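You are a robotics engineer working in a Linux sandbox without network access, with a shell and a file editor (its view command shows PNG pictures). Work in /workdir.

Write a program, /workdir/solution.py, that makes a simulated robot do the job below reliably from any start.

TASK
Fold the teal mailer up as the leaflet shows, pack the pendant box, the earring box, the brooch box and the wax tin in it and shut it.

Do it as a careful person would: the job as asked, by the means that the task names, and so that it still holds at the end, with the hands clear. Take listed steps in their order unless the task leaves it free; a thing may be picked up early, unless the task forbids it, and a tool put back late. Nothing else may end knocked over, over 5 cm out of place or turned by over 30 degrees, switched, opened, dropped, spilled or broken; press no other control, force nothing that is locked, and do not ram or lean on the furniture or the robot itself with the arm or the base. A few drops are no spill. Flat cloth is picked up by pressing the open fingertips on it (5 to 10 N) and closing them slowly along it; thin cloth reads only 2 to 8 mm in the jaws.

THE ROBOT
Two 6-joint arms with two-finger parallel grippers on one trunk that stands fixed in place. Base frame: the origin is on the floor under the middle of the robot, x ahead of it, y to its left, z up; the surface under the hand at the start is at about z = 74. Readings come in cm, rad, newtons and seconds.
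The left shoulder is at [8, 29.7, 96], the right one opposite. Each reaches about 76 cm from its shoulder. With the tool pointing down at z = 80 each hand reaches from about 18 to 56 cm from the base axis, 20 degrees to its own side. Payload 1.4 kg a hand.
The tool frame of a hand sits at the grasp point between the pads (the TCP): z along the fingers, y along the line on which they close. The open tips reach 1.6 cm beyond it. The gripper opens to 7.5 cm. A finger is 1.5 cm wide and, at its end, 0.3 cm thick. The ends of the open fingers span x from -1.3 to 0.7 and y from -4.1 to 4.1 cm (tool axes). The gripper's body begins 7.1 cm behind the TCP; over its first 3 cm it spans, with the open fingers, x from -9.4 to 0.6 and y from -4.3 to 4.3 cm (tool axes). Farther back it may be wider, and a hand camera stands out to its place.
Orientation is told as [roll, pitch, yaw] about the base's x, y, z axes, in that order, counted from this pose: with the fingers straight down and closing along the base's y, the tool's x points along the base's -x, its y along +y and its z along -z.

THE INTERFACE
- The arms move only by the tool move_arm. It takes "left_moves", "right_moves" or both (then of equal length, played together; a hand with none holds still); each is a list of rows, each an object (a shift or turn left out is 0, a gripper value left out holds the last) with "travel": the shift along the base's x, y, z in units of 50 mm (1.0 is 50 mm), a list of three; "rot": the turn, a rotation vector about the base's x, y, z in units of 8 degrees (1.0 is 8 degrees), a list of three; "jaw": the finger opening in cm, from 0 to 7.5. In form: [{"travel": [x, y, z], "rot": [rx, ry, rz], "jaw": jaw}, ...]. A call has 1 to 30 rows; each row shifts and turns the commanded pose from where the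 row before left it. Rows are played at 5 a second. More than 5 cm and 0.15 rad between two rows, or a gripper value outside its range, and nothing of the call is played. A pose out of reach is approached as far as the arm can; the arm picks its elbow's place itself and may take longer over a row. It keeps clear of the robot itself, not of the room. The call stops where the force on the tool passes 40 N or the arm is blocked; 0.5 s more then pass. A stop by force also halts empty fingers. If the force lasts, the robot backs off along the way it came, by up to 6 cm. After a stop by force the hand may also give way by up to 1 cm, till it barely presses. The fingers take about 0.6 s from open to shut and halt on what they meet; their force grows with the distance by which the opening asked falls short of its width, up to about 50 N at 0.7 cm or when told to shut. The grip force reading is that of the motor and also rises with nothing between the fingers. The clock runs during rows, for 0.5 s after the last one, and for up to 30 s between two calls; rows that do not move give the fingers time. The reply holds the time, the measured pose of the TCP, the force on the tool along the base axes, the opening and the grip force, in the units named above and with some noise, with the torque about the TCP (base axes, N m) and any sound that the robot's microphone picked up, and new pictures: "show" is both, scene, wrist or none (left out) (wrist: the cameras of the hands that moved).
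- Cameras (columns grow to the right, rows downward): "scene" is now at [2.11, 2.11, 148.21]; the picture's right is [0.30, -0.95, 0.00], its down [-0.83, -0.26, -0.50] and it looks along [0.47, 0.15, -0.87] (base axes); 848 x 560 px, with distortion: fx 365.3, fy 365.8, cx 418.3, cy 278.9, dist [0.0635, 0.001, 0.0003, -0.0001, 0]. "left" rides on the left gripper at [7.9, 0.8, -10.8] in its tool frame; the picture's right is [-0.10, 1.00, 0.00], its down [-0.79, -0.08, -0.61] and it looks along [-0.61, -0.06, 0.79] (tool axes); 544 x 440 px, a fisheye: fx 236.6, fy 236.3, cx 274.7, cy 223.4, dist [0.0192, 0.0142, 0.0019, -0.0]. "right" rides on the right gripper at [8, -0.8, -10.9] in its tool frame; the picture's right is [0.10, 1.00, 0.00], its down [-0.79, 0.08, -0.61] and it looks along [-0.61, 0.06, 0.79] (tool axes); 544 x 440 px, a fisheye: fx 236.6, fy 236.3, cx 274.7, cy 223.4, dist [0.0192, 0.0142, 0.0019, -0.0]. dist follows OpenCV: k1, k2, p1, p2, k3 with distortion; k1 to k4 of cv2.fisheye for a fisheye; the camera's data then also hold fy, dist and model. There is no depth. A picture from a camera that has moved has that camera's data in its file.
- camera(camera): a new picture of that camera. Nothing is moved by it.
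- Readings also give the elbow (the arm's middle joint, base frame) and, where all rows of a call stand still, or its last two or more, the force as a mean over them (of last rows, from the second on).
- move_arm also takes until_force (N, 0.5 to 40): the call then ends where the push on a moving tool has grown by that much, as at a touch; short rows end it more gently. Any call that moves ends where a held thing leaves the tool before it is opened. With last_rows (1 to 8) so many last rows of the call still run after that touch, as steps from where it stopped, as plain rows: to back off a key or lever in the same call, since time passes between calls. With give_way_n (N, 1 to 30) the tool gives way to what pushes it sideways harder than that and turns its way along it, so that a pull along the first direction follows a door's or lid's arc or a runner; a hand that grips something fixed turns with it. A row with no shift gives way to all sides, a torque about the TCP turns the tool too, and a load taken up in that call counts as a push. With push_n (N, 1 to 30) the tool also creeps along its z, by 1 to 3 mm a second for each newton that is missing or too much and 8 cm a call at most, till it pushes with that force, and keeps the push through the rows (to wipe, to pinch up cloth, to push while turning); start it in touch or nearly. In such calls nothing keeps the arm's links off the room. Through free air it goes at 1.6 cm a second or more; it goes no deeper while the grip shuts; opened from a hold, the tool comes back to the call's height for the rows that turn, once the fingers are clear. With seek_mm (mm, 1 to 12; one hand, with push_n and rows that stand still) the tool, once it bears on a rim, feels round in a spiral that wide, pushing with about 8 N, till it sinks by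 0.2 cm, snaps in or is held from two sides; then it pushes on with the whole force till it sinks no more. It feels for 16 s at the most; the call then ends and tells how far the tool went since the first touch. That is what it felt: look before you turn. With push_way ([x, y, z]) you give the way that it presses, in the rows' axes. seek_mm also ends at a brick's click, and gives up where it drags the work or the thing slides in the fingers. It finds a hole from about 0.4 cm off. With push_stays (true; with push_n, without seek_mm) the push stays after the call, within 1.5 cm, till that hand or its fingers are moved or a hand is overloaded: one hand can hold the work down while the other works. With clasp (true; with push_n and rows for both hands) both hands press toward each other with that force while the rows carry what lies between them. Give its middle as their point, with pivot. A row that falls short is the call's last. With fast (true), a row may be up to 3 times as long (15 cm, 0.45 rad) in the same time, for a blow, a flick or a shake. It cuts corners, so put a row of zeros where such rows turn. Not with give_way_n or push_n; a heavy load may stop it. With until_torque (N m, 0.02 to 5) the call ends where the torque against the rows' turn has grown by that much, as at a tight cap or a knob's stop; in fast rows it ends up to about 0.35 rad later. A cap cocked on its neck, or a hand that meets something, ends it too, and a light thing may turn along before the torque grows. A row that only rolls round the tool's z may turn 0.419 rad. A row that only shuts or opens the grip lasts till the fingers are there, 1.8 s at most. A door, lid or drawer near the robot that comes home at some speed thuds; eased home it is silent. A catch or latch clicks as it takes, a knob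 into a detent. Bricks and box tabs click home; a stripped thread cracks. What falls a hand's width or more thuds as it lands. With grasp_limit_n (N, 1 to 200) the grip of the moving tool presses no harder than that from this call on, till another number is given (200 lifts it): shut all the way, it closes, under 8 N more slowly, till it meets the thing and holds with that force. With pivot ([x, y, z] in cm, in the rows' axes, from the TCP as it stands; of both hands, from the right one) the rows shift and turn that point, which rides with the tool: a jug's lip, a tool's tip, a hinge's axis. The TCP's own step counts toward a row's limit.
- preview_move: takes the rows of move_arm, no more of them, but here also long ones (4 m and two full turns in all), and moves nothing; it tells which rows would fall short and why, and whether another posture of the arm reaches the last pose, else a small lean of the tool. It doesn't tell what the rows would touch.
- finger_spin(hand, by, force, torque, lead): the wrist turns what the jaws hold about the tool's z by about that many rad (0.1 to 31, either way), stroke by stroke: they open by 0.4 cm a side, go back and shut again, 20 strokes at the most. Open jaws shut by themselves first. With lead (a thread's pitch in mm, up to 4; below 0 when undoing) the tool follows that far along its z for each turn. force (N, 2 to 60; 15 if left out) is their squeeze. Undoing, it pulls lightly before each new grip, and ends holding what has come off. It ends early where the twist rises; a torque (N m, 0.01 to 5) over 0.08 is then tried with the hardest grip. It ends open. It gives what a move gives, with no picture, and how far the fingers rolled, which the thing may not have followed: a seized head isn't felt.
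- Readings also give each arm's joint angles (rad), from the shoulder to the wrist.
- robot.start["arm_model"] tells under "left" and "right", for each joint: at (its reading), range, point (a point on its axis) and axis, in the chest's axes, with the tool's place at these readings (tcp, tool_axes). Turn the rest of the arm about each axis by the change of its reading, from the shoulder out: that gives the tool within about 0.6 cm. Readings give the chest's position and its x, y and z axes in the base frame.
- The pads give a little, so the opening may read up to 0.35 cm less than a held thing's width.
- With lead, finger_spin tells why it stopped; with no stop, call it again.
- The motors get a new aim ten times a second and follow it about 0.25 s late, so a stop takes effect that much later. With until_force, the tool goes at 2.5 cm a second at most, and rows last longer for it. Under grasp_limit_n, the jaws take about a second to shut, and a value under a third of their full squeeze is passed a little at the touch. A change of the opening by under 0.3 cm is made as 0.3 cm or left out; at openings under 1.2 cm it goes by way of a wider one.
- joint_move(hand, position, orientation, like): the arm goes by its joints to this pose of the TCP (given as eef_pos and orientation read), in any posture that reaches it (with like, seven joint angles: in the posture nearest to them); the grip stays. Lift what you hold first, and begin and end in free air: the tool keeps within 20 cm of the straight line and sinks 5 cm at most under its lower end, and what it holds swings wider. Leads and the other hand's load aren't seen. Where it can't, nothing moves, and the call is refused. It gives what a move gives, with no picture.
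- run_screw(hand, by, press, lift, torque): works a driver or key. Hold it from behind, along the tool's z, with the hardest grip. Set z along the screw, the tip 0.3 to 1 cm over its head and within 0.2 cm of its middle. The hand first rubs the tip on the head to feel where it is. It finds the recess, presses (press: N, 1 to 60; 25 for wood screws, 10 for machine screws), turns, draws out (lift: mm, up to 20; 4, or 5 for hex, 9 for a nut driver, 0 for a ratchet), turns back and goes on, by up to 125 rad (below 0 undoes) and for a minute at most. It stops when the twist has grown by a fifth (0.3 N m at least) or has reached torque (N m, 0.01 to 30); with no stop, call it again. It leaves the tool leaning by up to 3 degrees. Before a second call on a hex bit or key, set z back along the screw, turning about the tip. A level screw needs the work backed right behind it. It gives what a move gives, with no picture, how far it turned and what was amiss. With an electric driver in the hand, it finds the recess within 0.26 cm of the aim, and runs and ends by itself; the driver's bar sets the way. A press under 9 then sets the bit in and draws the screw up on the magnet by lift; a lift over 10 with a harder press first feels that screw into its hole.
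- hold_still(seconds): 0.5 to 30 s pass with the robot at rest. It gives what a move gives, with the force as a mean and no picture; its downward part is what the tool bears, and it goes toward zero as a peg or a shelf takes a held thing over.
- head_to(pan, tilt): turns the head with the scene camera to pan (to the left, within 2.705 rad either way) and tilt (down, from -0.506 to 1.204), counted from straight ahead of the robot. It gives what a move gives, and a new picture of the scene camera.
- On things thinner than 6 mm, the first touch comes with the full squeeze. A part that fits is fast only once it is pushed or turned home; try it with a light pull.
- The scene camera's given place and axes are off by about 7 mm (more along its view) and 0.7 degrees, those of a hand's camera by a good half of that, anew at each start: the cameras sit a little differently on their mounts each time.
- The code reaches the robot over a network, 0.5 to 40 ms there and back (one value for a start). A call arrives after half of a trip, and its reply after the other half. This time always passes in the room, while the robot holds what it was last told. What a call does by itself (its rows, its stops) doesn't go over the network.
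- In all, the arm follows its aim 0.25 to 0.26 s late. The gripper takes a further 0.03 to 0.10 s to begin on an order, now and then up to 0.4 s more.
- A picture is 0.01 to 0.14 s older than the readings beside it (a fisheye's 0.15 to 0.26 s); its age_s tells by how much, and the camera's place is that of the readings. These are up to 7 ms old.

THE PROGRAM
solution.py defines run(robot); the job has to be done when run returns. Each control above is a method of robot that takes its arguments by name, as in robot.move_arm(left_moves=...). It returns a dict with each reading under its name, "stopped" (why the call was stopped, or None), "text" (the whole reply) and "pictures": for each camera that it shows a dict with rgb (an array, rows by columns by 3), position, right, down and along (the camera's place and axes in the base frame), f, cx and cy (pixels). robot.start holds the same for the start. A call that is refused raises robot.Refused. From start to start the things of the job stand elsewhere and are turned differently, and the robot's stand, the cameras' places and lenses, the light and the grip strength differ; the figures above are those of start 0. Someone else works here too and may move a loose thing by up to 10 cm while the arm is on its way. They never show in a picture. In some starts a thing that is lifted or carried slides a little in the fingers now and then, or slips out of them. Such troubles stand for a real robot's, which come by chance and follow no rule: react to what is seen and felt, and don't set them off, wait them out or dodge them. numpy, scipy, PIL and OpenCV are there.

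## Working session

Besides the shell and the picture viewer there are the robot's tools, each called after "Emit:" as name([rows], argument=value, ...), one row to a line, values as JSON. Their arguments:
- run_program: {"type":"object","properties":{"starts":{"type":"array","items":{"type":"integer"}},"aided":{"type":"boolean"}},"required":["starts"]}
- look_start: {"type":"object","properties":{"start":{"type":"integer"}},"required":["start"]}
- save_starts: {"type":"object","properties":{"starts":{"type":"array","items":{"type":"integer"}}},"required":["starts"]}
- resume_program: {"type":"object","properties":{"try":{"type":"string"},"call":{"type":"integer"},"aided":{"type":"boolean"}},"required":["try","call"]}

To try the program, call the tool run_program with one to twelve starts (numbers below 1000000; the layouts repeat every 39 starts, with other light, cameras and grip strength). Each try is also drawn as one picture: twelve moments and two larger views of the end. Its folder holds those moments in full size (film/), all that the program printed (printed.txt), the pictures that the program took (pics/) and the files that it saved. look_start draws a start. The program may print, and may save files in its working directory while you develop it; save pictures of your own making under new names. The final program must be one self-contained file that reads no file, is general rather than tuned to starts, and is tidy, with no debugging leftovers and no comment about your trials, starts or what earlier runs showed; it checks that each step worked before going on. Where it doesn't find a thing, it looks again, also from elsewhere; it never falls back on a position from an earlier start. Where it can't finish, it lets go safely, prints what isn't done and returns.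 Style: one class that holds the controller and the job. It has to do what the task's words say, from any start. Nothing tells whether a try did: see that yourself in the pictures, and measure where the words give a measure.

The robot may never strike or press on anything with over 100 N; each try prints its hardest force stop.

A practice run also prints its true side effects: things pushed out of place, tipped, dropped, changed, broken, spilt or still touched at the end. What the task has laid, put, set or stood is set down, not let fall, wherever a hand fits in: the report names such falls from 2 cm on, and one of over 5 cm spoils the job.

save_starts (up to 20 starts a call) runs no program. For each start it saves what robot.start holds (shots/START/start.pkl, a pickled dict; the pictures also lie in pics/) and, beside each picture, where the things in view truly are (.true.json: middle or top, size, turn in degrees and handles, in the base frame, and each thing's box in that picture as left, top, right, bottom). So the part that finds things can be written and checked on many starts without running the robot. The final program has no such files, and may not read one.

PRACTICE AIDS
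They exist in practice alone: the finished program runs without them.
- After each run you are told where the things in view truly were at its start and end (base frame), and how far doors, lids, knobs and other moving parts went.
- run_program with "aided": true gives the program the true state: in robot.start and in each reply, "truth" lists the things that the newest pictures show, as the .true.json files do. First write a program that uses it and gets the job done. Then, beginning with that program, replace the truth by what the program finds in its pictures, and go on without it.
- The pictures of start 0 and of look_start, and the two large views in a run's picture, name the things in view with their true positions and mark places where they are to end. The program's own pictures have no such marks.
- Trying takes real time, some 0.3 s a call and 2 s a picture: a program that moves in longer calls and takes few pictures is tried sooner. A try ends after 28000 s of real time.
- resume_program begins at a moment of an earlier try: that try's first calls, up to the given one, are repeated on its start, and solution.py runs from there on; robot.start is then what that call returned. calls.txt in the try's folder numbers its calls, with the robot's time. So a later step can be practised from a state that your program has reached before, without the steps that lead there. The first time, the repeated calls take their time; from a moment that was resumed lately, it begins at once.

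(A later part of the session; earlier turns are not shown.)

Emit:
run_program(starts=[263,264,265,266,267,268,269,270,271,272,273,274])

```text
start 263: the program ran to its end; ended at 1296 s after 588 calls; force stops 0; side effects: none; picture: runs/134_start263/film.png
truly, at the start (base frame, cm): teal mailer middle [47.6, -3.8, 74.1], turned 153.0 degrees; pendant box middle [39.8, 19.0, 74.9], turned 129.0 degrees; teal mailer inside top [47.5, -4.2, 74.3], turned 153.0 degrees; earring box middle [47.1, -34.8, 74.9], turned 102.0 degrees; brooch box middle [58.4, -26.7, 74.9], turned -151.0 degrees; wax tin middle [62.2, 14.4, 74.8], turned -52.0 degrees; teal mailer tuck flap middle [37.4, -24.1, 74.1], turned to -0.0 degrees (shut 90.0, open 0.0); teal mailer lid middle [40.7, -17.6, 74.1], turned to -0.0 degrees (shut 90.0, open 0.0); teal mailer right lid wing middle [32.1, -13.3, 74.1], turned to 0.0 degrees (shut 90.0, open 0.0); teal mailer back wall middle [44.1, -10.8, 74.1], turned to -0.0 degrees (shut 90.0, open 0.0); teal mailer right back ear middle [34.6, -5.8, 74.1], turned to 0.0 degrees (shut 90.0, open 0.0); teal mailer left lid wing middle [49.2, -22.0, 74.1], turned to 0.0 degrees (shut 90.0, open 0.0); teal mailer left back ear middle [53.8, -15.5, 74.1], turned to 0.0 degrees (shut 90.0, open 0.0); teal mailer right outer wall middle [37.4, 1.4, 74.1], turned to -0.0 degrees (shut 90.0, open 0.0); teal mailer right wall top middle [34.7, 2.7, 74.1], turned to -0.0 degrees (shut 90.0, open 0.0); teal mailer right inner wall middle [32.1, 4.0, 74.1], turned to -0.0 degrees (shut 90.0, open 0.0)
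truly, at the end (base frame, cm): teal mailer left wall top middle [41.5, 10.6, 79.4], turned to 91.2 degrees (shut 90.0, open 0.0); teal mailer left outer wall middle [41.5, 11.0, 76.8], turned to 89.5 degrees (shut 90.0, open 0.0); teal mailer right wall top middle [41.7, -6.4, 79.4], turned to 93.3 degrees (shut 90.0, open 0.0); teal mailer left inner wall middle [41.5, 10.2, 76.9], turned to 88.0 degrees (shut 90.0, open 0.0); teal mailer right outer wall middle [41.7, -6.7, 76.8], turned to 89.5 degrees (shut 90.0, open 0.0); teal mailer right inner wall middle [41.7, -6.0, 76.8], turned to 85.9 degrees (shut 90.0, open 0.0); teal mailer right lid wing middle [41.7, -5.6, 77.3], turned to 88.8 degrees (shut 90.0, open 0.0); teal mailer front wall middle [36.4, 2.0, 76.8], turned to 89.0 degrees (shut 90.0, open 0.0); teal mailer lid middle [41.6, 2.1, 79.2], turned to 91.2 degrees (shut 90.0, open 0.0); teal mailer back wall middle [46.7, 2.2, 76.8], turned to 91.4 degrees (shut 90.0, open 0.0)
truly, parts that move: teal mailer tuck flap turns from 90 (shut) to 0 (open) degrees: -0 at the start, -1.3 to 139.1 on the way, 88.3 at the end; teal mailer lid turns from 90 (shut) to 0 (open) degrees: -0 at the start, -4.3 to 91.2 on the way, 91.2 at the end; teal mailer right lid wing turns from 90 (shut) to 0 (open) degrees: 0 at the start, 0 to 146.2 on the way, 88.8 at the end; teal mailer back wall turns from 90 (shut) to 0 (open) degrees: -0 at the start, -0.1 to 91.5 on the way, 91.4 at the end; teal mailer right back ear turns from 90 (shut) to 0 (open) degrees: 0 at the start, -7.9 to 137.6 on the way, 89.4 at the end; teal mailer left lid wing turns from 90 (shut) to 0 (open) degrees: 0 at the start, 0 to 144.6 on the way, 88.8 at the end; teal mailer left back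 ear turns from 90 (shut) to 0 (open) degrees: 0 at the start, -1.2 to 141.8 on the way, 89.4 at the end; teal mailer right outer wall turns from 90 (shut) to 0 (open) degrees: -0 at the start, -0 to 90.5 on the way, 89.5 at the end
The mailer is folded, packed and shut.

start 264: the program ran to its end; ended at 1184 s after 551 calls; force stops 0; side effects: none; picture: runs/134_start264/film.png
truly, at the start (base frame, cm): teal mailer middle [44.3, -7.5, 74.1], turned -57.0 degrees; pendant box middle [31.6, 15.9, 74.9], turned 152.0 degrees; teal mailer inside top [44.7, -7.3, 74.3], turned -57.0 degrees; earring box middle [55.4, -32.3, 74.9], turned 157.0 degrees; brooch box middle [46.5, -41.3, 74.9], turned -98.0 degrees; wax tin middle [41.0, 16.2, 74.8], turned -54.0 degrees; teal mailer left front ear middle [32.1, -2.7, 74.1], turned to -0.0 degrees (shut 90.0, open 0.0); teal mailer left inner wall middle [34.9, 7.1, 74.1], turned to -0.0 degrees (shut 90.0, open 0.0); teal mailer left wall top middle [36.5, 4.7, 74.1], turned to -0.0 degrees (shut 90.0, open 0.0); teal mailer left outer wall middle [38.1, 2.2, 74.1], turned to -0.0 degrees (shut 90.0, open 0.0); teal mailer right front ear middle [43.7, -20.7, 74.1], turned to -0.0 degrees (shut 90.0, open 0.0); teal mailer left back ear middle [44.9, 5.7, 74.1], turned to 0.0 degrees (shut 90.0, open 0.0); teal mailer front wall middle [37.8, -11.7, 74.1], turned to 0.0 degrees (shut 90.0, open 0.0); teal mailer right outer wall middle [50.6, -17.2, 74.1], turned to -0.0 degrees (shut 90.0, open 0.0); teal mailer right wall top middle [52.2, -19.7, 74.1], turned to -0.0 degrees (shut 90.0, open 0.0); teal mailer right inner wall middle [53.8, -22.1, 74.1], turned to -0.0 degrees (shut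 90.0, open 0.0)
truly, at the end (base frame, cm): teal mailer left wall top middle [41.0, 8.9, 79.4], turned to 92.7 degrees (shut 90.0, open 0.0); teal mailer right wall top middle [41.5, -8.1, 79.4], turned to 93.4 degrees (shut 90.0, open 0.0); teal mailer left outer wall middle [41.0, 9.3, 76.8], turned to 89.5 degrees (shut 90.0, open 0.0); teal mailer left inner wall middle [41.0, 8.6, 76.8], turned to 86.5 degrees (shut 90.0, open 0.0); teal mailer left lid wing middle [41.1, 8.2, 77.3], turned to 88.8 degrees (shut 90.0, open 0.0); teal mailer right outer wall middle [41.5, -8.4, 76.8], turned to 89.5 degrees (shut 90.0, open 0.0); teal mailer right inner wall middle [41.4, -7.7, 76.8], turned to 85.8 degrees (shut 90.0, open 0.0); teal mailer right lid wing middle [41.5, -7.3, 77.3], turned to 88.8 degrees (shut 90.0, open 0.0); teal mailer front wall middle [36.0, 0.3, 76.8], turned to 89.1 degrees (shut 90.0, open 0.0); teal mailer lid middle [41.2, 0.4, 79.2], turned to 91.2 degrees (shut 90.0, open 0.0); teal mailer back wall middle [46.3, 0.6, 76.8], turned to 91.4 degrees (shut 90.0, open 0.0)
truly, parts that move: teal mailer left front ear turns from 90 (shut) to 0 (open) degrees: -0 at the start, -8.7 to 137.7 on the way, 89.4 at the end; teal mailer left inner wall turns from 90 (shut) to 0 (open) degrees: -0 at the start, -0 to 110.8 on the way, 86.5 at the end; teal mailer left wall top turns from 90 (shut) to 0 (open) degrees: -0 at the start, -0 to 96.8 on the way, 92.7 at the end; teal mailer left outer wall turns from 90 (shut) to 0 (open) degrees: -0 at the start, -0 to 90.5 on the way, 89.5 at the end; teal mailer right front ear turns from 90 (shut) to 0 (open) degrees: -0 at the start, -8.7 to 141.3 on the way, 89.4 at the end; teal mailer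 left back ear turns from 90 (shut) to 0 (open) degrees: 0 at the start, -1.3 to 136.1 on the way, 89.4 at the end; teal mailer front wall turns from 90 (shut) to 0 (open) degrees: 0 at the start, 0 to 138.8 on the way, 89.1 at the end; teal mailer right outer wall turns from 90 (shut) to 0 (open) degrees: -0 at the start, -0 to 90.6 on the way, 89.5 at the end
The mailer is folded, packed and shut.

start 265: the program ran to its end; ended at 1246 s after 594 calls; force stops 0; side effects: none; picture: runs/134_start265/film.png
truly, at the start (base frame, cm): teal mailer middle [38.7, 1.7, 74.1], turned -93.0 degrees; pendant box middle [30.4, 21.9, 74.9], turned 33.0 degrees; teal mailer inside top [39.1, 1.6, 74.3], turned -93.0 degrees; earring box middle [53.0, -28.5, 74.9], turned 136.0 degrees; brooch box middle [49.9, -19.5, 74.9], turned -39.0 degrees; wax tin middle [50.6, 27.4, 74.8], turned 120.0 degrees; teal mailer left front ear middle [31.6, 12.8, 74.1], turned to -0.0 degrees (shut 90.0, open 0.0); teal mailer left outer wall middle [39.3, 13.2, 74.1], turned to -0.0 degrees (shut 90.0, open 0.0); teal mailer front wall middle [30.9, 2.1, 74.1], turned to 0.0 degrees (shut 90.0, open 0.0); teal mailer left wall top middle [39.4, 16.1, 74.1], turned to -0.0 degrees (shut 90.0, open 0.0); teal mailer right front ear middle [30.5, -8.6, 74.1], turned to -0.0 degrees (shut 90.0, open 0.0); teal mailer left inner wall middle [39.6, 19.0, 74.1], turned to -0.0 degrees (shut 90.0, open 0.0); teal mailer left back ear middle [46.9, 12.0, 74.1], turned to 0.0 degrees (shut 90.0, open 0.0); teal mailer right outer wall middle [38.1, -9.8, 74.1], turned to -0.0 degrees (shut 90.0, open 0.0); teal mailer right wall top middle [37.9, -12.8, 74.1], turned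 to -0.0 degrees (shut 90.0, open 0.0); teal mailer right inner wall middle [37.8, -15.7, 74.1], turned to -0.0 degrees (shut 90.0, open 0.0)
truly, at the end (base frame, cm): teal mailer left wall top middle [41.7, 8.8, 79.4], turned to 91.3 degrees (shut 90.0, open 0.0); teal mailer right wall top middle [41.5, -8.2, 79.4], turned to 93.8 degrees (shut 90.0, open 0.0); teal mailer left outer wall middle [41.7, 9.2, 76.8], turned to 89.5 degrees (shut 90.0, open 0.0); teal mailer left inner wall middle [41.7, 8.4, 76.9], turned to 87.9 degrees (shut 90.0, open 0.0); teal mailer left lid wing middle [41.8, 8.0, 77.3], turned to 88.8 degrees (shut 90.0, open 0.0); teal mailer right outer wall middle [41.5, -8.5, 76.8], turned to 89.5 degrees (shut 90.0, open 0.0); teal mailer right inner wall middle [41.5, -7.8, 76.8], turned to 85.4 degrees (shut 90.0, open 0.0); teal mailer right lid wing middle [41.5, -7.4, 77.3], turned to 88.8 degrees (shut 90.0, open 0.0); teal mailer front wall middle [36.4, 0.4, 76.8], turned to 89.1 degrees (shut 90.0, open 0.0); teal mailer lid middle [41.6, 0.3, 79.2], turned to 91.2 degrees (shut 90.0, open 0.0); teal mailer back wall middle [46.7, 0.2, 76.8], turned to 91.4 degrees (shut 90.0, open 0.0)
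truly, parts that move: teal mailer left front ear turns from 90 (shut) to 0 (open) degrees: -0 at the start, -14.5 to 138.9 on the way, 89.4 at the end; teal mailer left outer wall turns from 90 (shut) to 0 (open) degrees: -0 at the start, -0 to 90.5 on the way, 89.5 at the end; teal mailer front wall turns from 90 (shut) to 0 (open) degrees: 0 at the start, 0 to 141.7 on the way, 89.1 at the end; teal mailer left wall top turns from 90 (shut) to 0 (open) degrees: -0 at the start, -0 to 100.6 on the way, 91.3 at the end; teal mailer right front ear turns from 90 (shut) to 0 (open) degrees: -0 at the start, -14.5 to 138.2 on the way, 89.4 at the end; teal mailer left inner wall turns from 90 (shut) to 0 (open) degrees: -0 at the start, -0 to 110.8 on the way, 87.9 at the end; teal mailer left back ear turns from 90 (shut) to 0 (open) degrees: 0 at the start, -1.2 to 135.3 on the way, 89.4 at the end; teal mailer right outer wall turns from 90 (shut) to 0 (open) degrees: -0 at the start, -0 to 90.5 on the way, 89.5 at the end
The mailer is folded, packed and shut.

start 266: the program ran to its end; ended at 1267 s after 591 calls; force stops 0; side effects: none; picture: runs/134_start266/film.png
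truly, at the start (base frame, cm): teal mailer middle [35.3, 8.8, 74.1], turned -117.0 degrees; pendant box middle [27.6, 31.5, 74.9], turned -25.0 degrees; teal mailer inside top [35.6, 8.6, 74.3], turned -117.0 degrees; earring box middle [47.7, -18.9, 74.9], turned 81.0 degrees; brooch box middle [39.2, -19.9, 74.9], turned 76.0 degrees; wax tin middle [55.4, 19.8, 74.8], turned 99.0 degrees; teal mailer right inner wall middle [27.3, -6.7, 74.1], turned to -0.0 degrees (shut 90.0, open 0.0); teal mailer right wall top middle [28.6, -4.1, 74.1], turned to -0.0 degrees (shut 90.0, open 0.0); teal mailer right outer wall middle [30.0, -1.5, 74.1], turned to -0.0 degrees (shut 90.0, open 0.0); teal mailer right front ear middle [23.6, 2.7, 74.1], turned to -0.0 degrees (shut 90.0, open 0.0); teal mailer right back ear middle [37.2, -4.3, 74.1], turned to 0.0 degrees (shut 90.0, open 0.0); teal mailer front wall middle [28.4, 12.3, 74.1], turned to 0.0 degrees (shut 90.0, open 0.0); teal mailer left front ear middle [33.4, 21.8, 74.1], turned to -0.0 degrees (shut 90.0, open 0.0); teal mailer left outer wall middle [40.6, 19.0, 74.1], turned to -0.0 degrees (shut 90.0, open 0.0); teal mailer left wall top middle [41.9, 21.6, 74.1], turned to -0.0 degrees (shut 90.0, open 0.0); teal mailer right lid wing middle [44.7, -6.9, 74.1], turned to 0.0 degrees (shut 90.0, open 0.0)
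truly, at the end (base frame, cm): teal mailer left wall top middle [42.1, 7.9, 79.4], turned to 92.1 degrees (shut 90.0, open 0.0); teal mailer right wall top middle [42.1, -9.2, 79.4], turned to 93.5 degrees (shut 90.0, open 0.0); teal mailer left outer wall middle [42.1, 8.2, 76.8], turned to 89.5 degrees (shut 90.0, open 0.0); teal mailer left inner wall middle [42.1, 7.5, 76.9], turned to 87.2 degrees (shut 90.0, open 0.0); teal mailer right outer wall middle [42.1, -9.5, 76.8], turned to 89.5 degrees (shut 90.0, open 0.0); teal mailer right inner wall middle [42.1, -8.8, 76.8], turned to 85.8 degrees (shut 90.0, open 0.0); teal mailer right lid wing middle [42.1, -8.4, 77.3], turned to 88.8 degrees (shut 90.0, open 0.0); teal mailer front wall middle [36.9, -0.6, 76.8], turned to 89.1 degrees (shut 90.0, open 0.0); teal mailer lid middle [42.1, -0.6, 79.2], turned to 91.3 degrees (shut 90.0, open 0.0)
truly, parts that move: teal mailer right inner wall turns from 90 (shut) to 0 (open) degrees: -0 at the start, -1.7 to 109.2 on the way, 85.8 at the end; teal mailer right wall top turns from 90 (shut) to 0 (open) degrees: -0 at the start, -0 to 104.6 on the way, 93.5 at the end; teal mailer right outer wall turns from 90 (shut) to 0 (open) degrees: -0 at the start, -0 to 90.4 on the way, 89.5 at the end; teal mailer right front ear turns from 90 (shut) to 0 (open) degrees: -0 at the start, -18.6 to 138.4 on the way, 89.4 at the end; teal mailer right back ear turns from 90 (shut) to 0 (open) degrees: 0 at the start, -7.4 to 138.5 on the way, 89.4 at the end; teal mailer front wall turns from 90 (shut) to 0 (open) degrees: 0 at the start, -0.1 to 143 on the way, 89.1 at the end; teal mailer left front ear turns from 90 (shut) to 0 (open) degrees: -0 at the start, -18.6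 to 137.5 on the way, 89.4 at the end; teal mailer left outer wall turns from 90 (shut) to 0 (open) degrees: -0 at the start, -0 to 90.5 on the way, 89.5 at the end
The mailer is folded, packed and shut.

start 267: the program ran to its end; ended at 1224 s after 575 calls; force stops 0; side effects: none; picture: runs/134_start267/film.png
truly, at the start (base frame, cm): teal mailer middle [42.1, 2.7, 74.1], turned -84.0 degrees; pendant box middle [45.8, 27.1, 74.9], turned -30.0 degrees; teal mailer inside top [42.5, 2.7, 74.3], turned -84.0 degrees; earring box middle [59.0, -16.9, 74.9], turned -66.0 degrees; brooch box middle [55.1, -24.2, 74.9], turned 57.0 degrees; wax tin middle [47.3, 19.7, 74.8], turned -55.0 degrees; teal mailer left inner wall middle [40.4, 20.0, 74.1], turned to -0.0 degrees (shut 90.0, open 0.0); teal mailer left front ear middle [33.5, 12.6, 74.1], turned to -0.0 degrees (shut 90.0, open 0.0); teal mailer left wall top middle [40.7, 17.1, 74.1], turned to -0.0 degrees (shut 90.0, open 0.0); teal mailer left outer wall middle [41.0, 14.1, 74.1], turned to -0.0 degrees (shut 90.0, open 0.0); teal mailer right front ear middle [35.5, -8.7, 74.1], turned to -0.0 degrees (shut 90.0, open 0.0); teal mailer left back ear middle [48.7, 14.1, 74.1], turned to 0.0 degrees (shut 90.0, open 0.0); teal mailer front wall middle [34.4, 1.9, 74.1], turned to 0.0 degrees (shut 90.0, open 0.0); teal mailer right outer wall middle [43.2, -8.8, 74.1], turned to -0.0 degrees (shut 90.0, open 0.0); teal mailer right wall top middle [43.5, -11.7, 74.1], turned to -0.0 degrees (shut 90.0, open 0.0); teal mailer back wall middle [49.9, 3.4, 74.1], turned to -0.0 degrees (shut 90.0, open 0.0)
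truly, at the end (base frame, cm): teal mailer left wall top middle [40.8, 10.2, 79.4], turned to 91.6 degrees (shut 90.0, open 0.0); teal mailer left outer wall middle [40.8, 10.5, 76.8], turned to 89.5 degrees (shut 90.0, open 0.0); teal mailer left inner wall middle [40.8, 9.8, 76.9], turned to 87.6 degrees (shut 90.0, open 0.0); teal mailer left lid wing middle [40.8, 9.4, 77.3], turned to 88.8 degrees (shut 90.0, open 0.0); teal mailer right wall top middle [40.9, -6.9, 79.4], turned to 93.1 degrees (shut 90.0, open 0.0); teal mailer right outer wall middle [40.9, -7.2, 76.8], turned to 89.5 degrees (shut 90.0, open 0.0); teal mailer right inner wall middle [40.9, -6.5, 76.8], turned to 86.2 degrees (shut 90.0, open 0.0); teal mailer right lid wing middle [40.9, -6.1, 77.3], turned to 88.8 degrees (shut 90.0, open 0.0); teal mailer front wall middle [35.6, 1.6, 76.8], turned to 89.1 degrees (shut 90.0, open 0.0); teal mailer lid middle [40.8, 1.7, 79.2], turned to 91.2 degrees (shut 90.0, open 0.0); teal mailer back wall middle [45.9, 1.7, 76.8], turned to 91.4 degrees (shut 90.0, open 0.0)
truly, parts that move: teal mailer left inner wall turns from 90 (shut) to 0 (open) degrees: -0 at the start, -4.5 to 110.8 on the way, 87.6 at the end; teal mailer left front ear turns from 90 (shut) to 0 (open) degrees: -0 at the start, -9.7 to 140.3 on the way, 89.4 at the end; teal mailer left wall top turns from 90 (shut) to 0 (open) degrees: -0 at the start, -0 to 105.4 on the way, 91.6 at the end; teal mailer left outer wall turns from 90 (shut) to 0 (open) degrees: -0 at the start, -0 to 90.5 on the way, 89.5 at the end; teal mailer right front ear turns from 90 (shut) to 0 (open) degrees: -0 at the start, -9.7 to 138.1 on the way, 89.4 at the end; teal mailer left back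 ear turns from 90 (shut) to 0 (open) degrees: 0 at the start, -1.2 to 138.2 on the way, 89.4 at the end; teal mailer front wall turns from 90 (shut) to 0 (open) degrees: 0 at the start, 0 to 139.3 on the way, 89.1 at the end; teal mailer right outer wall turns from 90 (shut) to 0 (open) degrees: -0 at the start, -0 to 90.5 on the way, 89.5 at the end
While trying to lay the things ready: a move was cut short (stopped in row 6 (right hand): the held thing left the tool; the commanded pose is now the measured one).
The mailer is folded, packed and shut.

start 268: the program ran to its end; ended at 1461 s after 660 calls; force stops 0; side effects: none; picture: runs/134_start268/film.png
truly, at the start (base frame, cm): teal mailer middle [51.0, -19.0, 74.1], turned 46.0 degrees; pendant box middle [58.0, 4.2, 74.9], turned -121.0 degrees; teal mailer inside top [50.7, -18.7, 74.3], turned 46.0 degrees; earring box middle [69.3, -38.7, 74.9], turned 33.0 degrees; brooch box middle [73.9, -16.8, 74.9], turned 121.0 degrees; wax tin middle [45.9, 11.7, 74.8], turned 162.0 degrees; teal mailer left back ear middle [38.0, -21.4, 74.1], turned to 0.0 degrees (shut 90.0, open 0.0); teal mailer left inner wall middle [38.9, -31.5, 74.1], turned to 0.0 degrees (shut 90.0, open 0.0); teal mailer left lid wing middle [33.2, -15.1, 74.1], turned to 0.0 degrees (shut 90.0, open 0.0); teal mailer left wall top middle [40.9, -29.4, 74.1], turned to -0.0 degrees (shut 90.0, open 0.0); teal mailer left outer wall middle [43.0, -27.2, 74.1], turned to -0.0 degrees (shut 90.0, open 0.0); teal mailer back wall middle [45.4, -13.5, 74.1], turned to -0.0 degrees (shut 90.0, open 0.0); teal mailer lid middle [39.9, -8.2, 74.1], turned to -0.0 degrees (shut 90.0, open 0.0); teal mailer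 left front ear middle [49.1, -32.0, 74.1], turned to -0.0 degrees (shut 90.0, open 0.0); teal mailer tuck flap middle [34.6, -3.2, 74.1], turned to -0.0 degrees (shut 90.0, open 0.0); teal mailer front wall middle [56.6, -24.4, 74.1], turned to 0.0 degrees (shut 90.0, open 0.0)
truly, at the end (base frame, cm): teal mailer left wall top middle [41.3, 9.1, 79.4], turned to 93.0 degrees (shut 90.0, open 0.0); teal mailer right wall top middle [41.3, -7.9, 79.4], turned to 94.1 degrees (shut 90.0, open 0.0); teal mailer left outer wall middle [41.3, 9.5, 76.8], turned to 89.5 degrees (shut 90.0, open 0.0); teal mailer right outer wall middle [41.3, -8.2, 76.8], turned to 89.5 degrees (shut 90.0, open 0.0); teal mailer left inner wall middle [41.3, 8.8, 76.8], turned to 86.2 degrees (shut 90.0, open 0.0); teal mailer left lid wing middle [41.3, 8.4, 77.3], turned to 88.8 degrees (shut 90.0, open 0.0); teal mailer right inner wall middle [41.3, -7.5, 76.8], turned to 85.1 degrees (shut 90.0, open 0.0); teal mailer right lid wing middle [41.4, -7.1, 77.3], turned to 88.8 degrees (shut 90.0, open 0.0); teal mailer front wall middle [36.1, 0.6, 76.8], turned to 89.1 degrees (shut 90.0, open 0.0); teal mailer lid middle [41.3, 0.6, 79.2], turned to 91.2 degrees (shut 90.0, open 0.0); teal mailer back wall middle [46.4, 0.6, 76.8], turned to 91.4 degrees (shut 90.0, open 0.0)
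truly, parts that move: teal mailer left back ear turns from 90 (shut) to 0 (open) degrees: 0 at the start, -1.2 to 134.4 on the way, 89.4 at the end; teal mailer left inner wall turns from 90 (shut) to 0 (open) degrees: 0 at the start, 0 to 109.7 on the way, 86.2 at the end; teal mailer left lid wing turns from 90 (shut) to 0 (open) degrees: 0 at the start, 0 to 142 on the way, 88.8 at the end; teal mailer left wall top turns from 90 (shut) to 0 (open) degrees: -0 at the start, -0.1 to 100.5 on the way, 93 at the end; teal mailer left outer wall turns from 90 (shut) to 0 (open) degrees: -0 at the start, -0.1 to 90.5 on the way, 89.5 at the end; teal mailer back wall turns from 90 (shut) to 0 (open) degrees: -0 at the start, -0.2 to 91.5 on the way, 91.4 at the end; teal mailer lid turns from 90 (shut) to 0 (open) degrees: -0 at the start, -4.5 to 91.3 on the way, 91.2 at the end; teal mailer left front ear turns from 90 (shut) to 0 (open) degrees: -0 at the start, -12.4 to 136 on the way, 89.4 at the end
While trying to pack the pendant box: a move was cut short (stopped in row 4 (left hand): the held thing left the tool; the commanded pose is now the measured one).
The mailer is folded, packed and shut.

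start 269: the program ran to its end; ended at 1325 s after 611 calls; force stops 0; side effects: none; picture: runs/134_start269/film.png
truly, at the start (base frame, cm): teal mailer middle [35.2, 3.8, 74.1], turned -108.0 degrees; pendant box middle [49.5, 28.7, 74.9], turned 18.0 degrees; teal mailer inside top [35.5, 3.6, 74.3], turned -108.0 degrees; earring box middle [34.7, -21.3, 74.9], turned -48.0 degrees; brooch box middle [47.5, -22.0, 74.9], turned 139.0 degrees; wax tin middle [51.9, 20.8, 74.8], turned 22.0 degrees; teal mailer right wall top middle [30.7, -10.0, 74.1], turned to -0.0 degrees (shut 90.0, open 0.0); teal mailer right front ear middle [24.6, -4.1, 74.1], turned to -0.0 degrees (shut 90.0, open 0.0); teal mailer right inner wall middle [29.8, -12.8, 74.1], turned to -0.0 degrees (shut 90.0, open 0.0); teal mailer right outer wall middle [31.6, -7.2, 74.1], turned to -0.0 degrees (shut 90.0, open 0.0); teal mailer right back ear middle [39.2, -8.8, 74.1], turned to 0.0 degrees (shut 90.0, open 0.0); teal mailer front wall middle [27.8, 6.1, 74.1], turned to 0.0 degrees (shut 90.0, open 0.0); teal mailer back wall middle [42.6, 1.4, 74.1], turned to -0.0 degrees (shut 90.0, open 0.0); teal mailer right lid wing middle [47.0, -10.1, 74.1], turned to 0.0 degrees (shut 90.0, open 0.0); teal mailer lid middle [49.9, -1.0, 74.1], turned to -0.0 degrees (shut 90.0, open 0.0); teal mailer left front ear middle [31.1, 16.3, 74.1], turned to -0.0 degrees (shut 90.0, open 0.0)
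truly, at the end (base frame, cm): teal mailer left wall top middle [41.2, 9.5, 79.4], turned to 92.2 degrees (shut 90.0, open 0.0); teal mailer left outer wall middle [41.2, 9.8, 76.8], turned to 89.5 degrees (shut 90.0, open 0.0); teal mailer right wall top middle [41.2, -7.6, 79.4], turned to 93.5 degrees (shut 90.0, open 0.0); teal mailer left inner wall middle [41.2, 9.1, 76.9], turned to 87.0 degrees (shut 90.0, open 0.0); teal mailer left lid wing middle [41.2, 8.7, 77.3], turned to 88.8 degrees (shut 90.0, open 0.0); teal mailer right outer wall middle [41.2, -7.9, 76.8], turned to 89.5 degrees (shut 90.0, open 0.0); teal mailer right inner wall middle [41.2, -7.2, 76.8], turned to 85.8 degrees (shut 90.0, open 0.0); teal mailer right lid wing middle [41.3, -6.8, 77.3], turned to 88.8 degrees (shut 90.0, open 0.0); teal mailer front wall middle [36.0, 0.9, 76.8], turned to 89.1 degrees (shut 90.0, open 0.0); teal mailer lid middle [41.2, 1.0, 79.2], turned to 91.2 degrees (shut 90.0, open 0.0); teal mailer back wall middle [46.3, 1.0, 76.8], turned to 91.4 degrees (shut 90.0, open 0.0)
truly, parts that move: teal mailer right wall top turns from 90 (shut) to 0 (open) degrees: -0 at the start, -0 to 103 on the way, 93.5 at the end; teal mailer right front ear turns from 90 (shut) to 0 (open) degrees: -0 at the start, -14.7 to 139.1 on the way, 89.4 at the end; teal mailer right inner wall turns from 90 (shut) to 0 (open) degrees: -0 at the start, -0 to 110 on the way, 85.8 at the end; teal mailer right outer wall turns from 90 (shut) to 0 (open) degrees: -0 at the start, -0 to 90.4 on the way, 89.5 at the end; teal mailer right back ear turns from 90 (shut) to 0 (open) degrees: 0 at the start, -7.4 to 138.5 on the way, 89.4 at the end; teal mailer front wall turns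 from 90 (shut) to 0 (open) degrees: 0 at the start, 0 to 141.7 on the way, 89.1 at the end; teal mailer back wall turns from 90 (shut) to 0 (open) degrees: -0 at the start, -0 to 91.5 on the way, 91.4 at the end; teal mailer right lid wing turns from 90 (shut) to 0 (open) degrees: 0 at the start, 0 to 143.3 on the way, 88.8 at the end
While trying to pack the brooch box: the jaws missed the brooch box.
The mailer is folded, packed and shut.

start 270: the program ran to its end; ended at 1320 s after 623 calls; force stops 0; side effects: none; picture: runs/134_start270/film.png
truly, at the start (base frame, cm): teal mailer middle [39.6, 10.5, 74.1], turned -80.0 degrees; pendant box middle [53.0, 35.5, 74.9], turned 25.0 degrees; teal mailer inside top [40.0, 10.5, 74.3], turned -80.0 degrees; earring box middle [43.0, -25.5, 74.9], turned -35.0 degrees; brooch box middle [52.2, -14.5, 74.9], turned 133.0 degrees; wax tin middle [47.5, 26.2, 74.8], turned -59.0 degrees; teal mailer right front ear middle [34.0, -1.4, 74.1], turned to -0.0 degrees (shut 90.0, open 0.0); teal mailer front wall middle [31.9, 9.1, 74.1], turned to 0.0 degrees (shut 90.0, open 0.0); teal mailer left front ear middle [30.2, 19.7, 74.1], turned to -0.0 degrees (shut 90.0, open 0.0); teal mailer right outer wall middle [41.6, -0.8, 74.1], turned to -0.0 degrees (shut 90.0, open 0.0); teal mailer left wall top middle [37.0, 24.7, 74.1], turned to -0.0 degrees (shut 90.0, open 0.0); teal mailer left inner wall middle [36.5, 27.6, 74.1], turned to -0.0 degrees (shut 90.0, open 0.0); teal mailer right wall top middle [42.2, -3.8, 74.1], turned to -0.0 degrees (shut 90.0, open 0.0); teal mailer left outer wall middle [37.6, 21.8, 74.1], turned to -0.0 degrees (shut 90.0, open 0.0); teal mailer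 right inner wall middle [42.7, -6.6, 74.1], turned to -0.0 degrees (shut 90.0, open 0.0); teal mailer left back ear middle [45.2, 22.4, 74.1], turned to 0.0 degrees (shut 90.0, open 0.0)
truly, at the end (base frame, cm): teal mailer left wall top middle [41.4, 8.1, 79.4], turned to 90.7 degrees (shut 90.0, open 0.0); teal mailer left outer wall middle [41.4, 8.4, 76.8], turned to 89.5 degrees (shut 90.0, open 0.0); teal mailer right wall top middle [41.7, -9.0, 79.4], turned to 93.5 degrees (shut 90.0, open 0.0); teal mailer left inner wall middle [41.4, 7.7, 76.9], turned to 88.5 degrees (shut 90.0, open 0.0); teal mailer right outer wall middle [41.7, -9.3, 76.8], turned to 89.5 degrees (shut 90.0, open 0.0); teal mailer right inner wall middle [41.6, -8.6, 76.8], turned to 85.7 degrees (shut 90.0, open 0.0); teal mailer right lid wing middle [41.7, -8.2, 77.3], turned to 88.8 degrees (shut 90.0, open 0.0); teal mailer front wall middle [36.3, -0.6, 76.8], turned to 89.1 degrees (shut 90.0, open 0.0); teal mailer tuck flap middle [36.6, -0.6, 76.7], turned to 88.3 degrees (shut 90.0, open 0.0); teal mailer lid middle [41.5, -0.5, 79.2], turned to 91.3 degrees (shut 90.0, open 0.0); teal mailer back wall middle [46.6, -0.4, 76.8], turned to 91.4 degrees (shut 90.0, open 0.0)
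truly, parts that move: teal mailer right front ear turns from 90 (shut) to 0 (open) degrees: -0 at the start, -17.4 to 138.1 on the way, 89.4 at the end; teal mailer front wall turns from 90 (shut) to 0 (open) degrees: 0 at the start, 0 to 142.5 on the way, 89.1 at the end; teal mailer left front ear turns from 90 (shut) to 0 (open) degrees: -0 at the start, -17.4 to 141.3 on the way, 89.4 at the end; teal mailer right outer wall turns from 90 (shut) to 0 (open) degrees: -0 at the start, -0 to 90.5 on the way, 89.5 at the end; teal mailer left wall top turns from 90 (shut) to 0 (open) degrees: -0 at the start, -0 to 99.5 on the way, 90.7 at the end; teal mailer left inner wall turns from 90 (shut) to 0 (open) degrees: -0 at the start, -0.6 to 111.8 on the way, 88.5 at the end; teal mailer right wall top turns from 90 (shut) to 0 (open) degrees: -0 at the start, -0 to 99.5 on the way, 93.5 at the end; teal mailer left outer wall turns from 90 (shut) to 0 (open) degrees: -0 at the start, -0 to 90.5 on the way, 89.5 at the end
While trying to pack the brooch box: a move was cut short (stopped in row 14 (right hand): the held thing left the tool; the commanded pose is now the measured one).
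The mailer is folded, packed and shut.

start 271: the program ran to its end; ended at 1232 s after 578 calls; force stops 0; side effects: none; picture: runs/134_start271/film.png
truly, at the start (base frame, cm): teal mailer middle [45.2, -6.9, 74.1], turned -86.0 degrees; pendant box middle [57.3, 14.4, 74.9], turned -49.0 degrees; teal mailer inside top [45.6, -6.9, 74.3], turned -86.0 degrees; earring box middle [58.7, -24.8, 74.9], turned -165.0 degrees; brooch box middle [52.9, -34.9, 74.9], turned 22.0 degrees; wax tin middle [72.7, 15.1, 74.8], turned -33.0 degrees; teal mailer right front ear middle [38.2, -18.1, 74.1], turned to -0.0 degrees (shut 90.0, open 0.0); teal mailer right outer wall middle [45.9, -18.4, 74.1], turned to -0.0 degrees (shut 90.0, open 0.0); teal mailer right wall top middle [46.1, -21.4, 74.1], turned to -0.0 degrees (shut 90.0, open 0.0); teal mailer right inner wall middle [46.3, -24.2, 74.1], turned to -0.0 degrees (shut 90.0, open 0.0); teal mailer front wall middle [37.4, -7.4, 74.1], turned to 0.0 degrees (shut 90.0, open 0.0); teal mailer right back ear middle [53.5, -17.1, 74.1], turned to 0.0 degrees (shut 90.0, open 0.0); teal mailer back wall middle [53.0, -6.4, 74.1], turned to -0.0 degrees (shut 90.0, open 0.0); teal mailer left front ear middle [36.8, 3.3, 74.1], turned to -0.0 degrees (shut 90.0, open 0.0); teal mailer left outer wall middle [44.4, 4.6, 74.1], turned to -0.0 degrees (shut 90.0, open 0.0); teal mailer right lid wing middle [61.3, -15.5, 74.1], turned to 0.0 degrees (shut 90.0, open 0.0)
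truly, at the end (base frame, cm): teal mailer left wall top middle [42.7, 10.5, 79.4], turned to 91.7 degrees (shut 90.0, open 0.0); teal mailer left outer wall middle [42.7, 10.9, 76.8], turned to 89.5 degrees (shut 90.0, open 0.0); teal mailer right wall top middle [43.6, -6.5, 79.4], turned to 92.8 degrees (shut 90.0, open 0.0); teal mailer left inner wall middle [42.7, 10.1, 76.9], turned to 87.5 degrees (shut 90.0, open 0.0); teal mailer left lid wing middle [42.8, 9.7, 77.3], turned to 88.8 degrees (shut 90.0, open 0.0); teal mailer right outer wall middle [43.6, -6.8, 76.8], turned to 89.5 degrees (shut 90.0, open 0.0); teal mailer right inner wall middle [43.6, -6.1, 76.8], turned to 86.4 degrees (shut 90.0, open 0.0); teal mailer right lid wing middle [43.6, -5.7, 77.3], turned to 88.8 degrees (shut 90.0, open 0.0); teal mailer front wall middle [38.0, 1.7, 76.8], turned to 89.1 degrees (shut 90.0, open 0.0); teal mailer lid middle [43.2, 2.0, 79.2], turned to 91.2 degrees (shut 90.0, open 0.0); teal mailer back wall middle [48.2, 2.3, 76.8], turned to 91.4 degrees (shut 90.0, open 0.0)
truly, parts that move: teal mailer right front ear turns from 90 (shut) to 0 (open) degrees: -0 at the start, -16.4 to 140 on the way, 89.4 at the end; teal mailer right outer wall turns from 90 (shut) to 0 (open) degrees: -0 at the start, -0 to 90.5 on the way, 89.5 at the end; teal mailer right wall top turns from 90 (shut) to 0 (open) degrees: -0 at the start, -0 to 102.3 on the way, 92.8 at the end; teal mailer right inner wall turns from 90 (shut) to 0 (open) degrees: -0 at the start, -2.4 to 111.2 on the way, 86.4 at the end; teal mailer front wall turns from 90 (shut) to 0 (open) degrees: 0 at the start, 0 to 142.1 on the way, 89.1 at the end; teal mailer right back ear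 turns from 90 (shut) to 0 (open) degrees: 0 at the start, -8 to 139.1 on the way, 89.4 at the end; teal mailer back wall turns from 90 (shut) to 0 (open) degrees: -0 at the start, -0 to 91.5 on the way, 91.4 at the end; teal mailer left front ear turns from 90 (shut) to 0 (open) degrees: -0 at the start, -16.4 to 137.9 on the way, 89.4 at the end
The mailer is folded, packed and shut.

start 272: the program ran to its end; ended at 1337 s after 586 calls; force stops 0; side effects: none; picture: runs/134_start272/film.png
truly, at the start (base frame, cm): teal mailer middle [44.2, -2.7, 74.1], turned 12.0 degrees; pendant box middle [39.7, 29.5, 74.9], turned -30.0 degrees; teal mailer inside top [44.1, -2.3, 74.3], turned 12.0 degrees; earring box middle [31.6, -19.0, 74.9], turned -125.0 degrees; brooch box middle [47.7, -27.2, 74.9], turned -112.0 degrees; wax tin middle [51.1, 27.8, 74.8], turned -132.0 degrees; teal mailer left lid wing middle [31.5, 10.4, 74.1], turned to 0.0 degrees (shut 90.0, open 0.0); teal mailer left back ear middle [32.0, 2.5, 74.1], turned to 0.0 degrees (shut 90.0, open 0.0); teal mailer lid middle [40.9, 12.4, 74.1], turned to -0.0 degrees (shut 90.0, open 0.0); teal mailer tuck flap middle [39.3, 19.5, 74.1], turned to -0.0 degrees (shut 90.0, open 0.0); teal mailer back wall middle [42.5, 4.9, 74.1], turned to -0.0 degrees (shut 90.0, open 0.0); teal mailer left outer wall middle [32.9, -5.1, 74.1], turned to -0.0 degrees (shut 90.0, open 0.0); teal mailer left wall top middle [30.0, -5.8, 74.1], turned to -0.0 degrees (shut 90.0, open 0.0); teal mailer left inner wall middle [27.2, -6.4, 74.1], turned to -0.0 degrees (shut 90.0, open 0.0); teal mailer left front ear middle [35.3, -12.5, 74.1], turned to -0.0 degrees (shut 90.0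, open 0.0); teal mailer right lid wing middle [50.2, 14.5, 74.1], turned to 0.0 degrees (shut 90.0, open 0.0)
truly, at the end (base frame, cm): teal mailer left wall top middle [41.4, 9.5, 79.4], turned to 92.0 degrees (shut 90.0, open 0.0); teal mailer right wall top middle [42.0, -7.5, 79.4], turned to 93.4 degrees (shut 90.0, open 0.0); teal mailer left outer wall middle [41.4, 9.9, 76.8], turned to 89.5 degrees (shut 90.0, open 0.0); teal mailer left inner wall middle [41.4, 9.2, 76.9], turned to 87.2 degrees (shut 90.0, open 0.0); teal mailer left lid wing middle [41.5, 8.8, 77.3], turned to 88.8 degrees (shut 90.0, open 0.0); teal mailer right outer wall middle [42.0, -7.8, 76.8], turned to 89.5 degrees (shut 90.0, open 0.0); teal mailer right inner wall middle [42.0, -7.1, 76.8], turned to 85.9 degrees (shut 90.0, open 0.0); teal mailer right lid wing middle [42.0, -6.7, 77.3], turned to 88.8 degrees (shut 90.0, open 0.0); teal mailer front wall middle [36.5, 0.8, 76.8], turned to 89.1 degrees (shut 90.0, open 0.0); teal mailer lid middle [41.7, 1.0, 79.2], turned to 91.3 degrees (shut 90.0, open 0.0); teal mailer back wall middle [46.8, 1.2, 76.8], turned to 91.3 degrees (shut 90.0, open 0.0)
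truly, parts that move: teal mailer left lid wing turns from 90 (shut) to 0 (open) degrees: 0 at the start, -2.8 to 143.4 on the way, 88.8 at the end; teal mailer left back ear turns from 90 (shut) to 0 (open) degrees: 0 at the start, -1.2 to 138.9 on the way, 89.4 at the end; teal mailer lid turns from 90 (shut) to 0 (open) degrees: -0 at the start, -2.3 to 91.3 on the way, 91.3 at the end; teal mailer tuck flap turns from 90 (shut) to 0 (open) degrees: -0 at the start, -1.4 to 143.1 on the way, 88.2 at the end; teal mailer back wall turns from 90 (shut) to 0 (open) degrees: -0 at the start, -0.1 to 91.5 on the way, 91.3 at the end; teal mailer left outer wall turns from 90 (shut) to 0 (open) degrees: -0 at the start, -0 to 90.5 on the way, 89.5 at the end; teal mailer left wall top turns from 90 (shut) to 0 (open) degrees: -0 at the start, -0 to 101.2 on the way, 92 at the end; teal mailer left inner wall turns from 90 (shut) to 0 (open) degrees: -0 at the start, -0 to 110.1 on the way, 87.2 at the end
The mailer is folded, packed and shut.

start 273: the program ran to its end; ended at 1245 s after 564 calls; force stops 0; side effects: none; picture: runs/134_start273/film.png
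truly, at the start (base frame, cm): teal mailer middle [36.8, 8.3, 74.1], turned -95.0 degrees; pendant box middle [53.7, 33.1, 74.9], turned 94.0 degrees; teal mailer inside top [37.2, 8.2, 74.3], turned -95.0 degrees; earring box middle [40.8, -16.1, 74.9], turned -132.0 degrees; brooch box middle [50.2, -15.8, 74.9], turned 177.0 degrees; wax tin middle [46.0, 35.4, 74.8], turned 90.0 degrees; teal mailer right inner wall middle [35.4, -9.0, 74.1], turned to -0.0 degrees (shut 90.0, open 0.0); teal mailer right wall top middle [35.7, -6.2, 74.1], turned to -0.0 degrees (shut 90.0, open 0.0); teal mailer right outer wall middle [35.9, -3.2, 74.1], turned to -0.0 degrees (shut 90.0, open 0.0); teal mailer right front ear middle [28.3, -1.8, 74.1], turned to -0.0 degrees (shut 90.0, open 0.0); teal mailer right back ear middle [43.6, -3.0, 74.1], turned to 0.0 degrees (shut 90.0, open 0.0); teal mailer front wall middle [29.1, 8.9, 74.1], turned to 0.0 degrees (shut 90.0, open 0.0); teal mailer right lid wing middle [51.5, -2.6, 74.1], turned to 0.0 degrees (shut 90.0, open 0.0); teal mailer back wall middle [44.6, 7.6, 74.1], turned to -0.0 degrees (shut 90.0, open 0.0); teal mailer lid middle [52.2, 7.0, 74.1], turned to -0.0 degrees (shut 90.0, open 0.0); teal mailer left front ear middle [30.1, 19.6, 74.1], turned to -0.0 degrees (shut 90.0, open 0.0)
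truly, at the end (base frame, cm): teal mailer left wall top middle [40.9, 10.0, 79.4], turned to 91.3 degrees (shut 90.0, open 0.0); teal mailer left outer wall middle [40.9, 10.4, 76.8], turned to 89.5 degrees (shut 90.0, open 0.0); teal mailer left inner wall middle [40.9, 9.6, 76.9], turned to 87.9 degrees (shut 90.0, open 0.0); teal mailer left lid wing middle [41.0, 9.2, 77.3], turned to 88.8 degrees (shut 90.0, open 0.0); teal mailer right wall top middle [41.7, -7.0, 79.4], turned to 94.2 degrees (shut 90.0, open 0.0); teal mailer right outer wall middle [41.7, -7.3, 76.8], turned to 89.5 degrees (shut 90.0, open 0.0); teal mailer right inner wall middle [41.6, -6.6, 76.8], turned to 85.0 degrees (shut 90.0, open 0.0); teal mailer right lid wing middle [41.7, -6.2, 77.3], turned to 88.8 degrees (shut 90.0, open 0.0); teal mailer front wall middle [36.1, 1.3, 76.8], turned to 89.1 degrees (shut 90.0, open 0.0); teal mailer lid middle [41.3, 1.5, 79.2], turned to 91.3 degrees (shut 90.0, open 0.0); teal mailer back wall middle [46.4, 1.7, 76.8], turned to 91.3 degrees (shut 90.0, open 0.0)
truly, parts that move: teal mailer right inner wall turns from 90 (shut) to 0 (open) degrees: -0 at the start, -3.4 to 108.3 on the way, 85 at the end; teal mailer right wall top turns from 90 (shut) to 0 (open) degrees: -0 at the start, -0 to 106.6 on the way, 94.2 at the end; teal mailer right outer wall turns from 90 (shut) to 0 (open) degrees: -0 at the start, -0 to 90.4 on the way, 89.5 at the end; teal mailer right front ear turns from 90 (shut) to 0 (open) degrees: -0 at the start, -21.9 to 137.4 on the way, 89.4 at the end; teal mailer right back ear turns from 90 (shut) to 0 (open) degrees: 0 at the start, -7.9 to 138.8 on the way, 89.4 at the end; teal mailer front wall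 turns from 90 (shut) to 0 (open) degrees: 0 at the start, -0.1 to 144.1 on the way, 89.1 at the end; teal mailer right lid wing turns from 90 (shut) to 0 (open) degrees: 0 at the start, 0 to 143.1 on the way, 88.8 at the end; teal mailer back wall turns from 90 (shut) to 0 (open) degrees: -0 at the start, -0 to 91.5 on the way, 91.3 at the end
The mailer is folded, packed and shut.

start 274: the program ran to its end; ended at 1198 s after 559 calls; force stops 0; side effects: none; picture: runs/134_start274/film.png
truly, at the start (base frame, cm): teal mailer middle [37.6, 3.3, 74.1], turned -102.0 degrees; pendant box middle [67.6, 23.7, 74.9], turned -159.0 degrees; teal mailer inside top [38.0, 3.2, 74.3], turned -102.0 degrees; earring box middle [47.9, -14.1, 74.9], turned -72.0 degrees; brooch box middle [60.6, -19.2, 74.9], turned 78.0 degrees; wax tin middle [53.5, 31.0, 74.8], turned -30.0 degrees; teal mailer right front ear middle [27.9, -5.6, 74.1], turned to -0.0 degrees (shut 90.0, open 0.0); teal mailer right outer wall middle [35.2, -8.0, 74.1], turned to -0.0 degrees (shut 90.0, open 0.0); teal mailer right wall top middle [34.6, -10.9, 74.1], turned to -0.0 degrees (shut 90.0, open 0.0); teal mailer right inner wall middle [34.0, -13.7, 74.1], turned to -0.0 degrees (shut 90.0, open 0.0); teal mailer front wall middle [30.0, 4.9, 74.1], turned to 0.0 degrees (shut 90.0, open 0.0); teal mailer right back ear middle [42.9, -8.8, 74.1], turned to 0.0 degrees (shut 90.0, open 0.0); teal mailer back wall middle [45.3, 1.6, 74.1], turned to -0.0 degrees (shut 90.0, open 0.0); teal mailer left front ear middle [32.4, 15.4, 74.1], turned to -0.0 degrees (shut 90.0, open 0.0); teal mailer right lid wing middle [50.8, -9.4, 74.1], turned to 0.0 degrees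 (shut 90.0, open 0.0); teal mailer left outer wall middle [40.1, 14.5, 74.1], turned to -0.0 degrees (shut 90.0, open 0.0)
truly, at the end (base frame, cm): teal mailer left wall top middle [41.2, 9.5, 79.4], turned to 91.9 degrees (shut 90.0, open 0.0); teal mailer left outer wall middle [41.2, 9.8, 76.8], turned to 89.5 degrees (shut 90.0, open 0.0); teal mailer left inner wall middle [41.1, 9.1, 76.9], turned to 87.3 degrees (shut 90.0, open 0.0); teal mailer left lid wing middle [41.2, 8.7, 77.3], turned to 88.8 degrees (shut 90.0, open 0.0); teal mailer right wall top middle [40.9, -7.5, 79.4], turned to 93.3 degrees (shut 90.0, open 0.0); teal mailer right outer wall middle [40.9, -7.9, 76.8], turned to 89.5 degrees (shut 90.0, open 0.0); teal mailer right inner wall middle [40.9, -7.2, 76.8], turned to 85.9 degrees (shut 90.0, open 0.0); teal mailer right lid wing middle [41.0, -6.8, 77.3], turned to 88.8 degrees (shut 90.0, open 0.0); teal mailer front wall middle [35.8, 1.0, 76.8], turned to 89.1 degrees (shut 90.0, open 0.0); teal mailer lid middle [41.1, 1.0, 79.2], turned to 91.2 degrees (shut 90.0, open 0.0); teal mailer back wall middle [46.1, 0.9, 76.8], turned to 91.4 degrees (shut 90.0, open 0.0)
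truly, parts that move: teal mailer right front ear turns from 90 (shut) to 0 (open) degrees: -0 at the start, -17.1 to 137.3 on the way, 89.4 at the end; teal mailer right outer wall turns from 90 (shut) to 0 (open) degrees: -0 at the start, -0 to 90.5 on the way, 89.5 at the end; teal mailer right wall top turns from 90 (shut) to 0 (open) degrees: -0 at the start, -0 to 106.1 on the way, 93.3 at the end; teal mailer right inner wall turns from 90 (shut) to 0 (open) degrees: -0 at the start, -1.3 to 110.6 on the way, 85.9 at the end; teal mailer front wall turns from 90 (shut) to 0 (open) degrees: 0 at the start, -0.1 to 142.4 on the way, 89.1 at the end; teal mailer right back ear turns from 90 (shut) to 0 (open) degrees: 0 at the start, -7.2 to 137.6 on the way, 89.4 at the end; teal mailer back wall turns from 90 (shut) to 0 (open) degrees: -0 at the start, -0.1 to 91.5 on the way, 91.4 at the end; teal mailer left front ear turns from 90 (shut) to 0 (open) degrees: -0 at the start, -17.1 to 137.5 on the way, 89.4 at the end
The mailer is folded, packed and shut.
```

```bash
cd /workdir; cat /tmp/inside.py; python /tmp/inside.py 134; cp solution.py bak/sol_134.py; cd dev; tar czf ../bak/dev_134.tgz *.py *.sh
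```

```text
import sys,glob,cv2,numpy as np
tiles=[]
for d in sorted(glob.glob(f'/workdir/runs/{sys.argv[1]}_start*')):
    fs=sorted(glob.glob(d+'/pics/*_scene.png'))
    row=[]
    for f in (fs[-3],fs[-1]):
        im=cv2.imread(f); c=im[170:330,340:510]; c=cv2.resize(c,None,fx=1.6,fy=1.6,interpolation=cv2.INTER_CUBIC); row.append(c)
    t=np.hstack(row); cv2.putText(t,d.split('start')[1],(4,18),0,.6,(255,255,255),2); tiles.append(t)
while len(tiles)%3: tiles.append(0*tiles[0])
cv2.imwrite('/tmp/inside.png',np.vstack([np.hstack(tiles[i:i+3]) for i in range(0,len(tiles),3)]))
```

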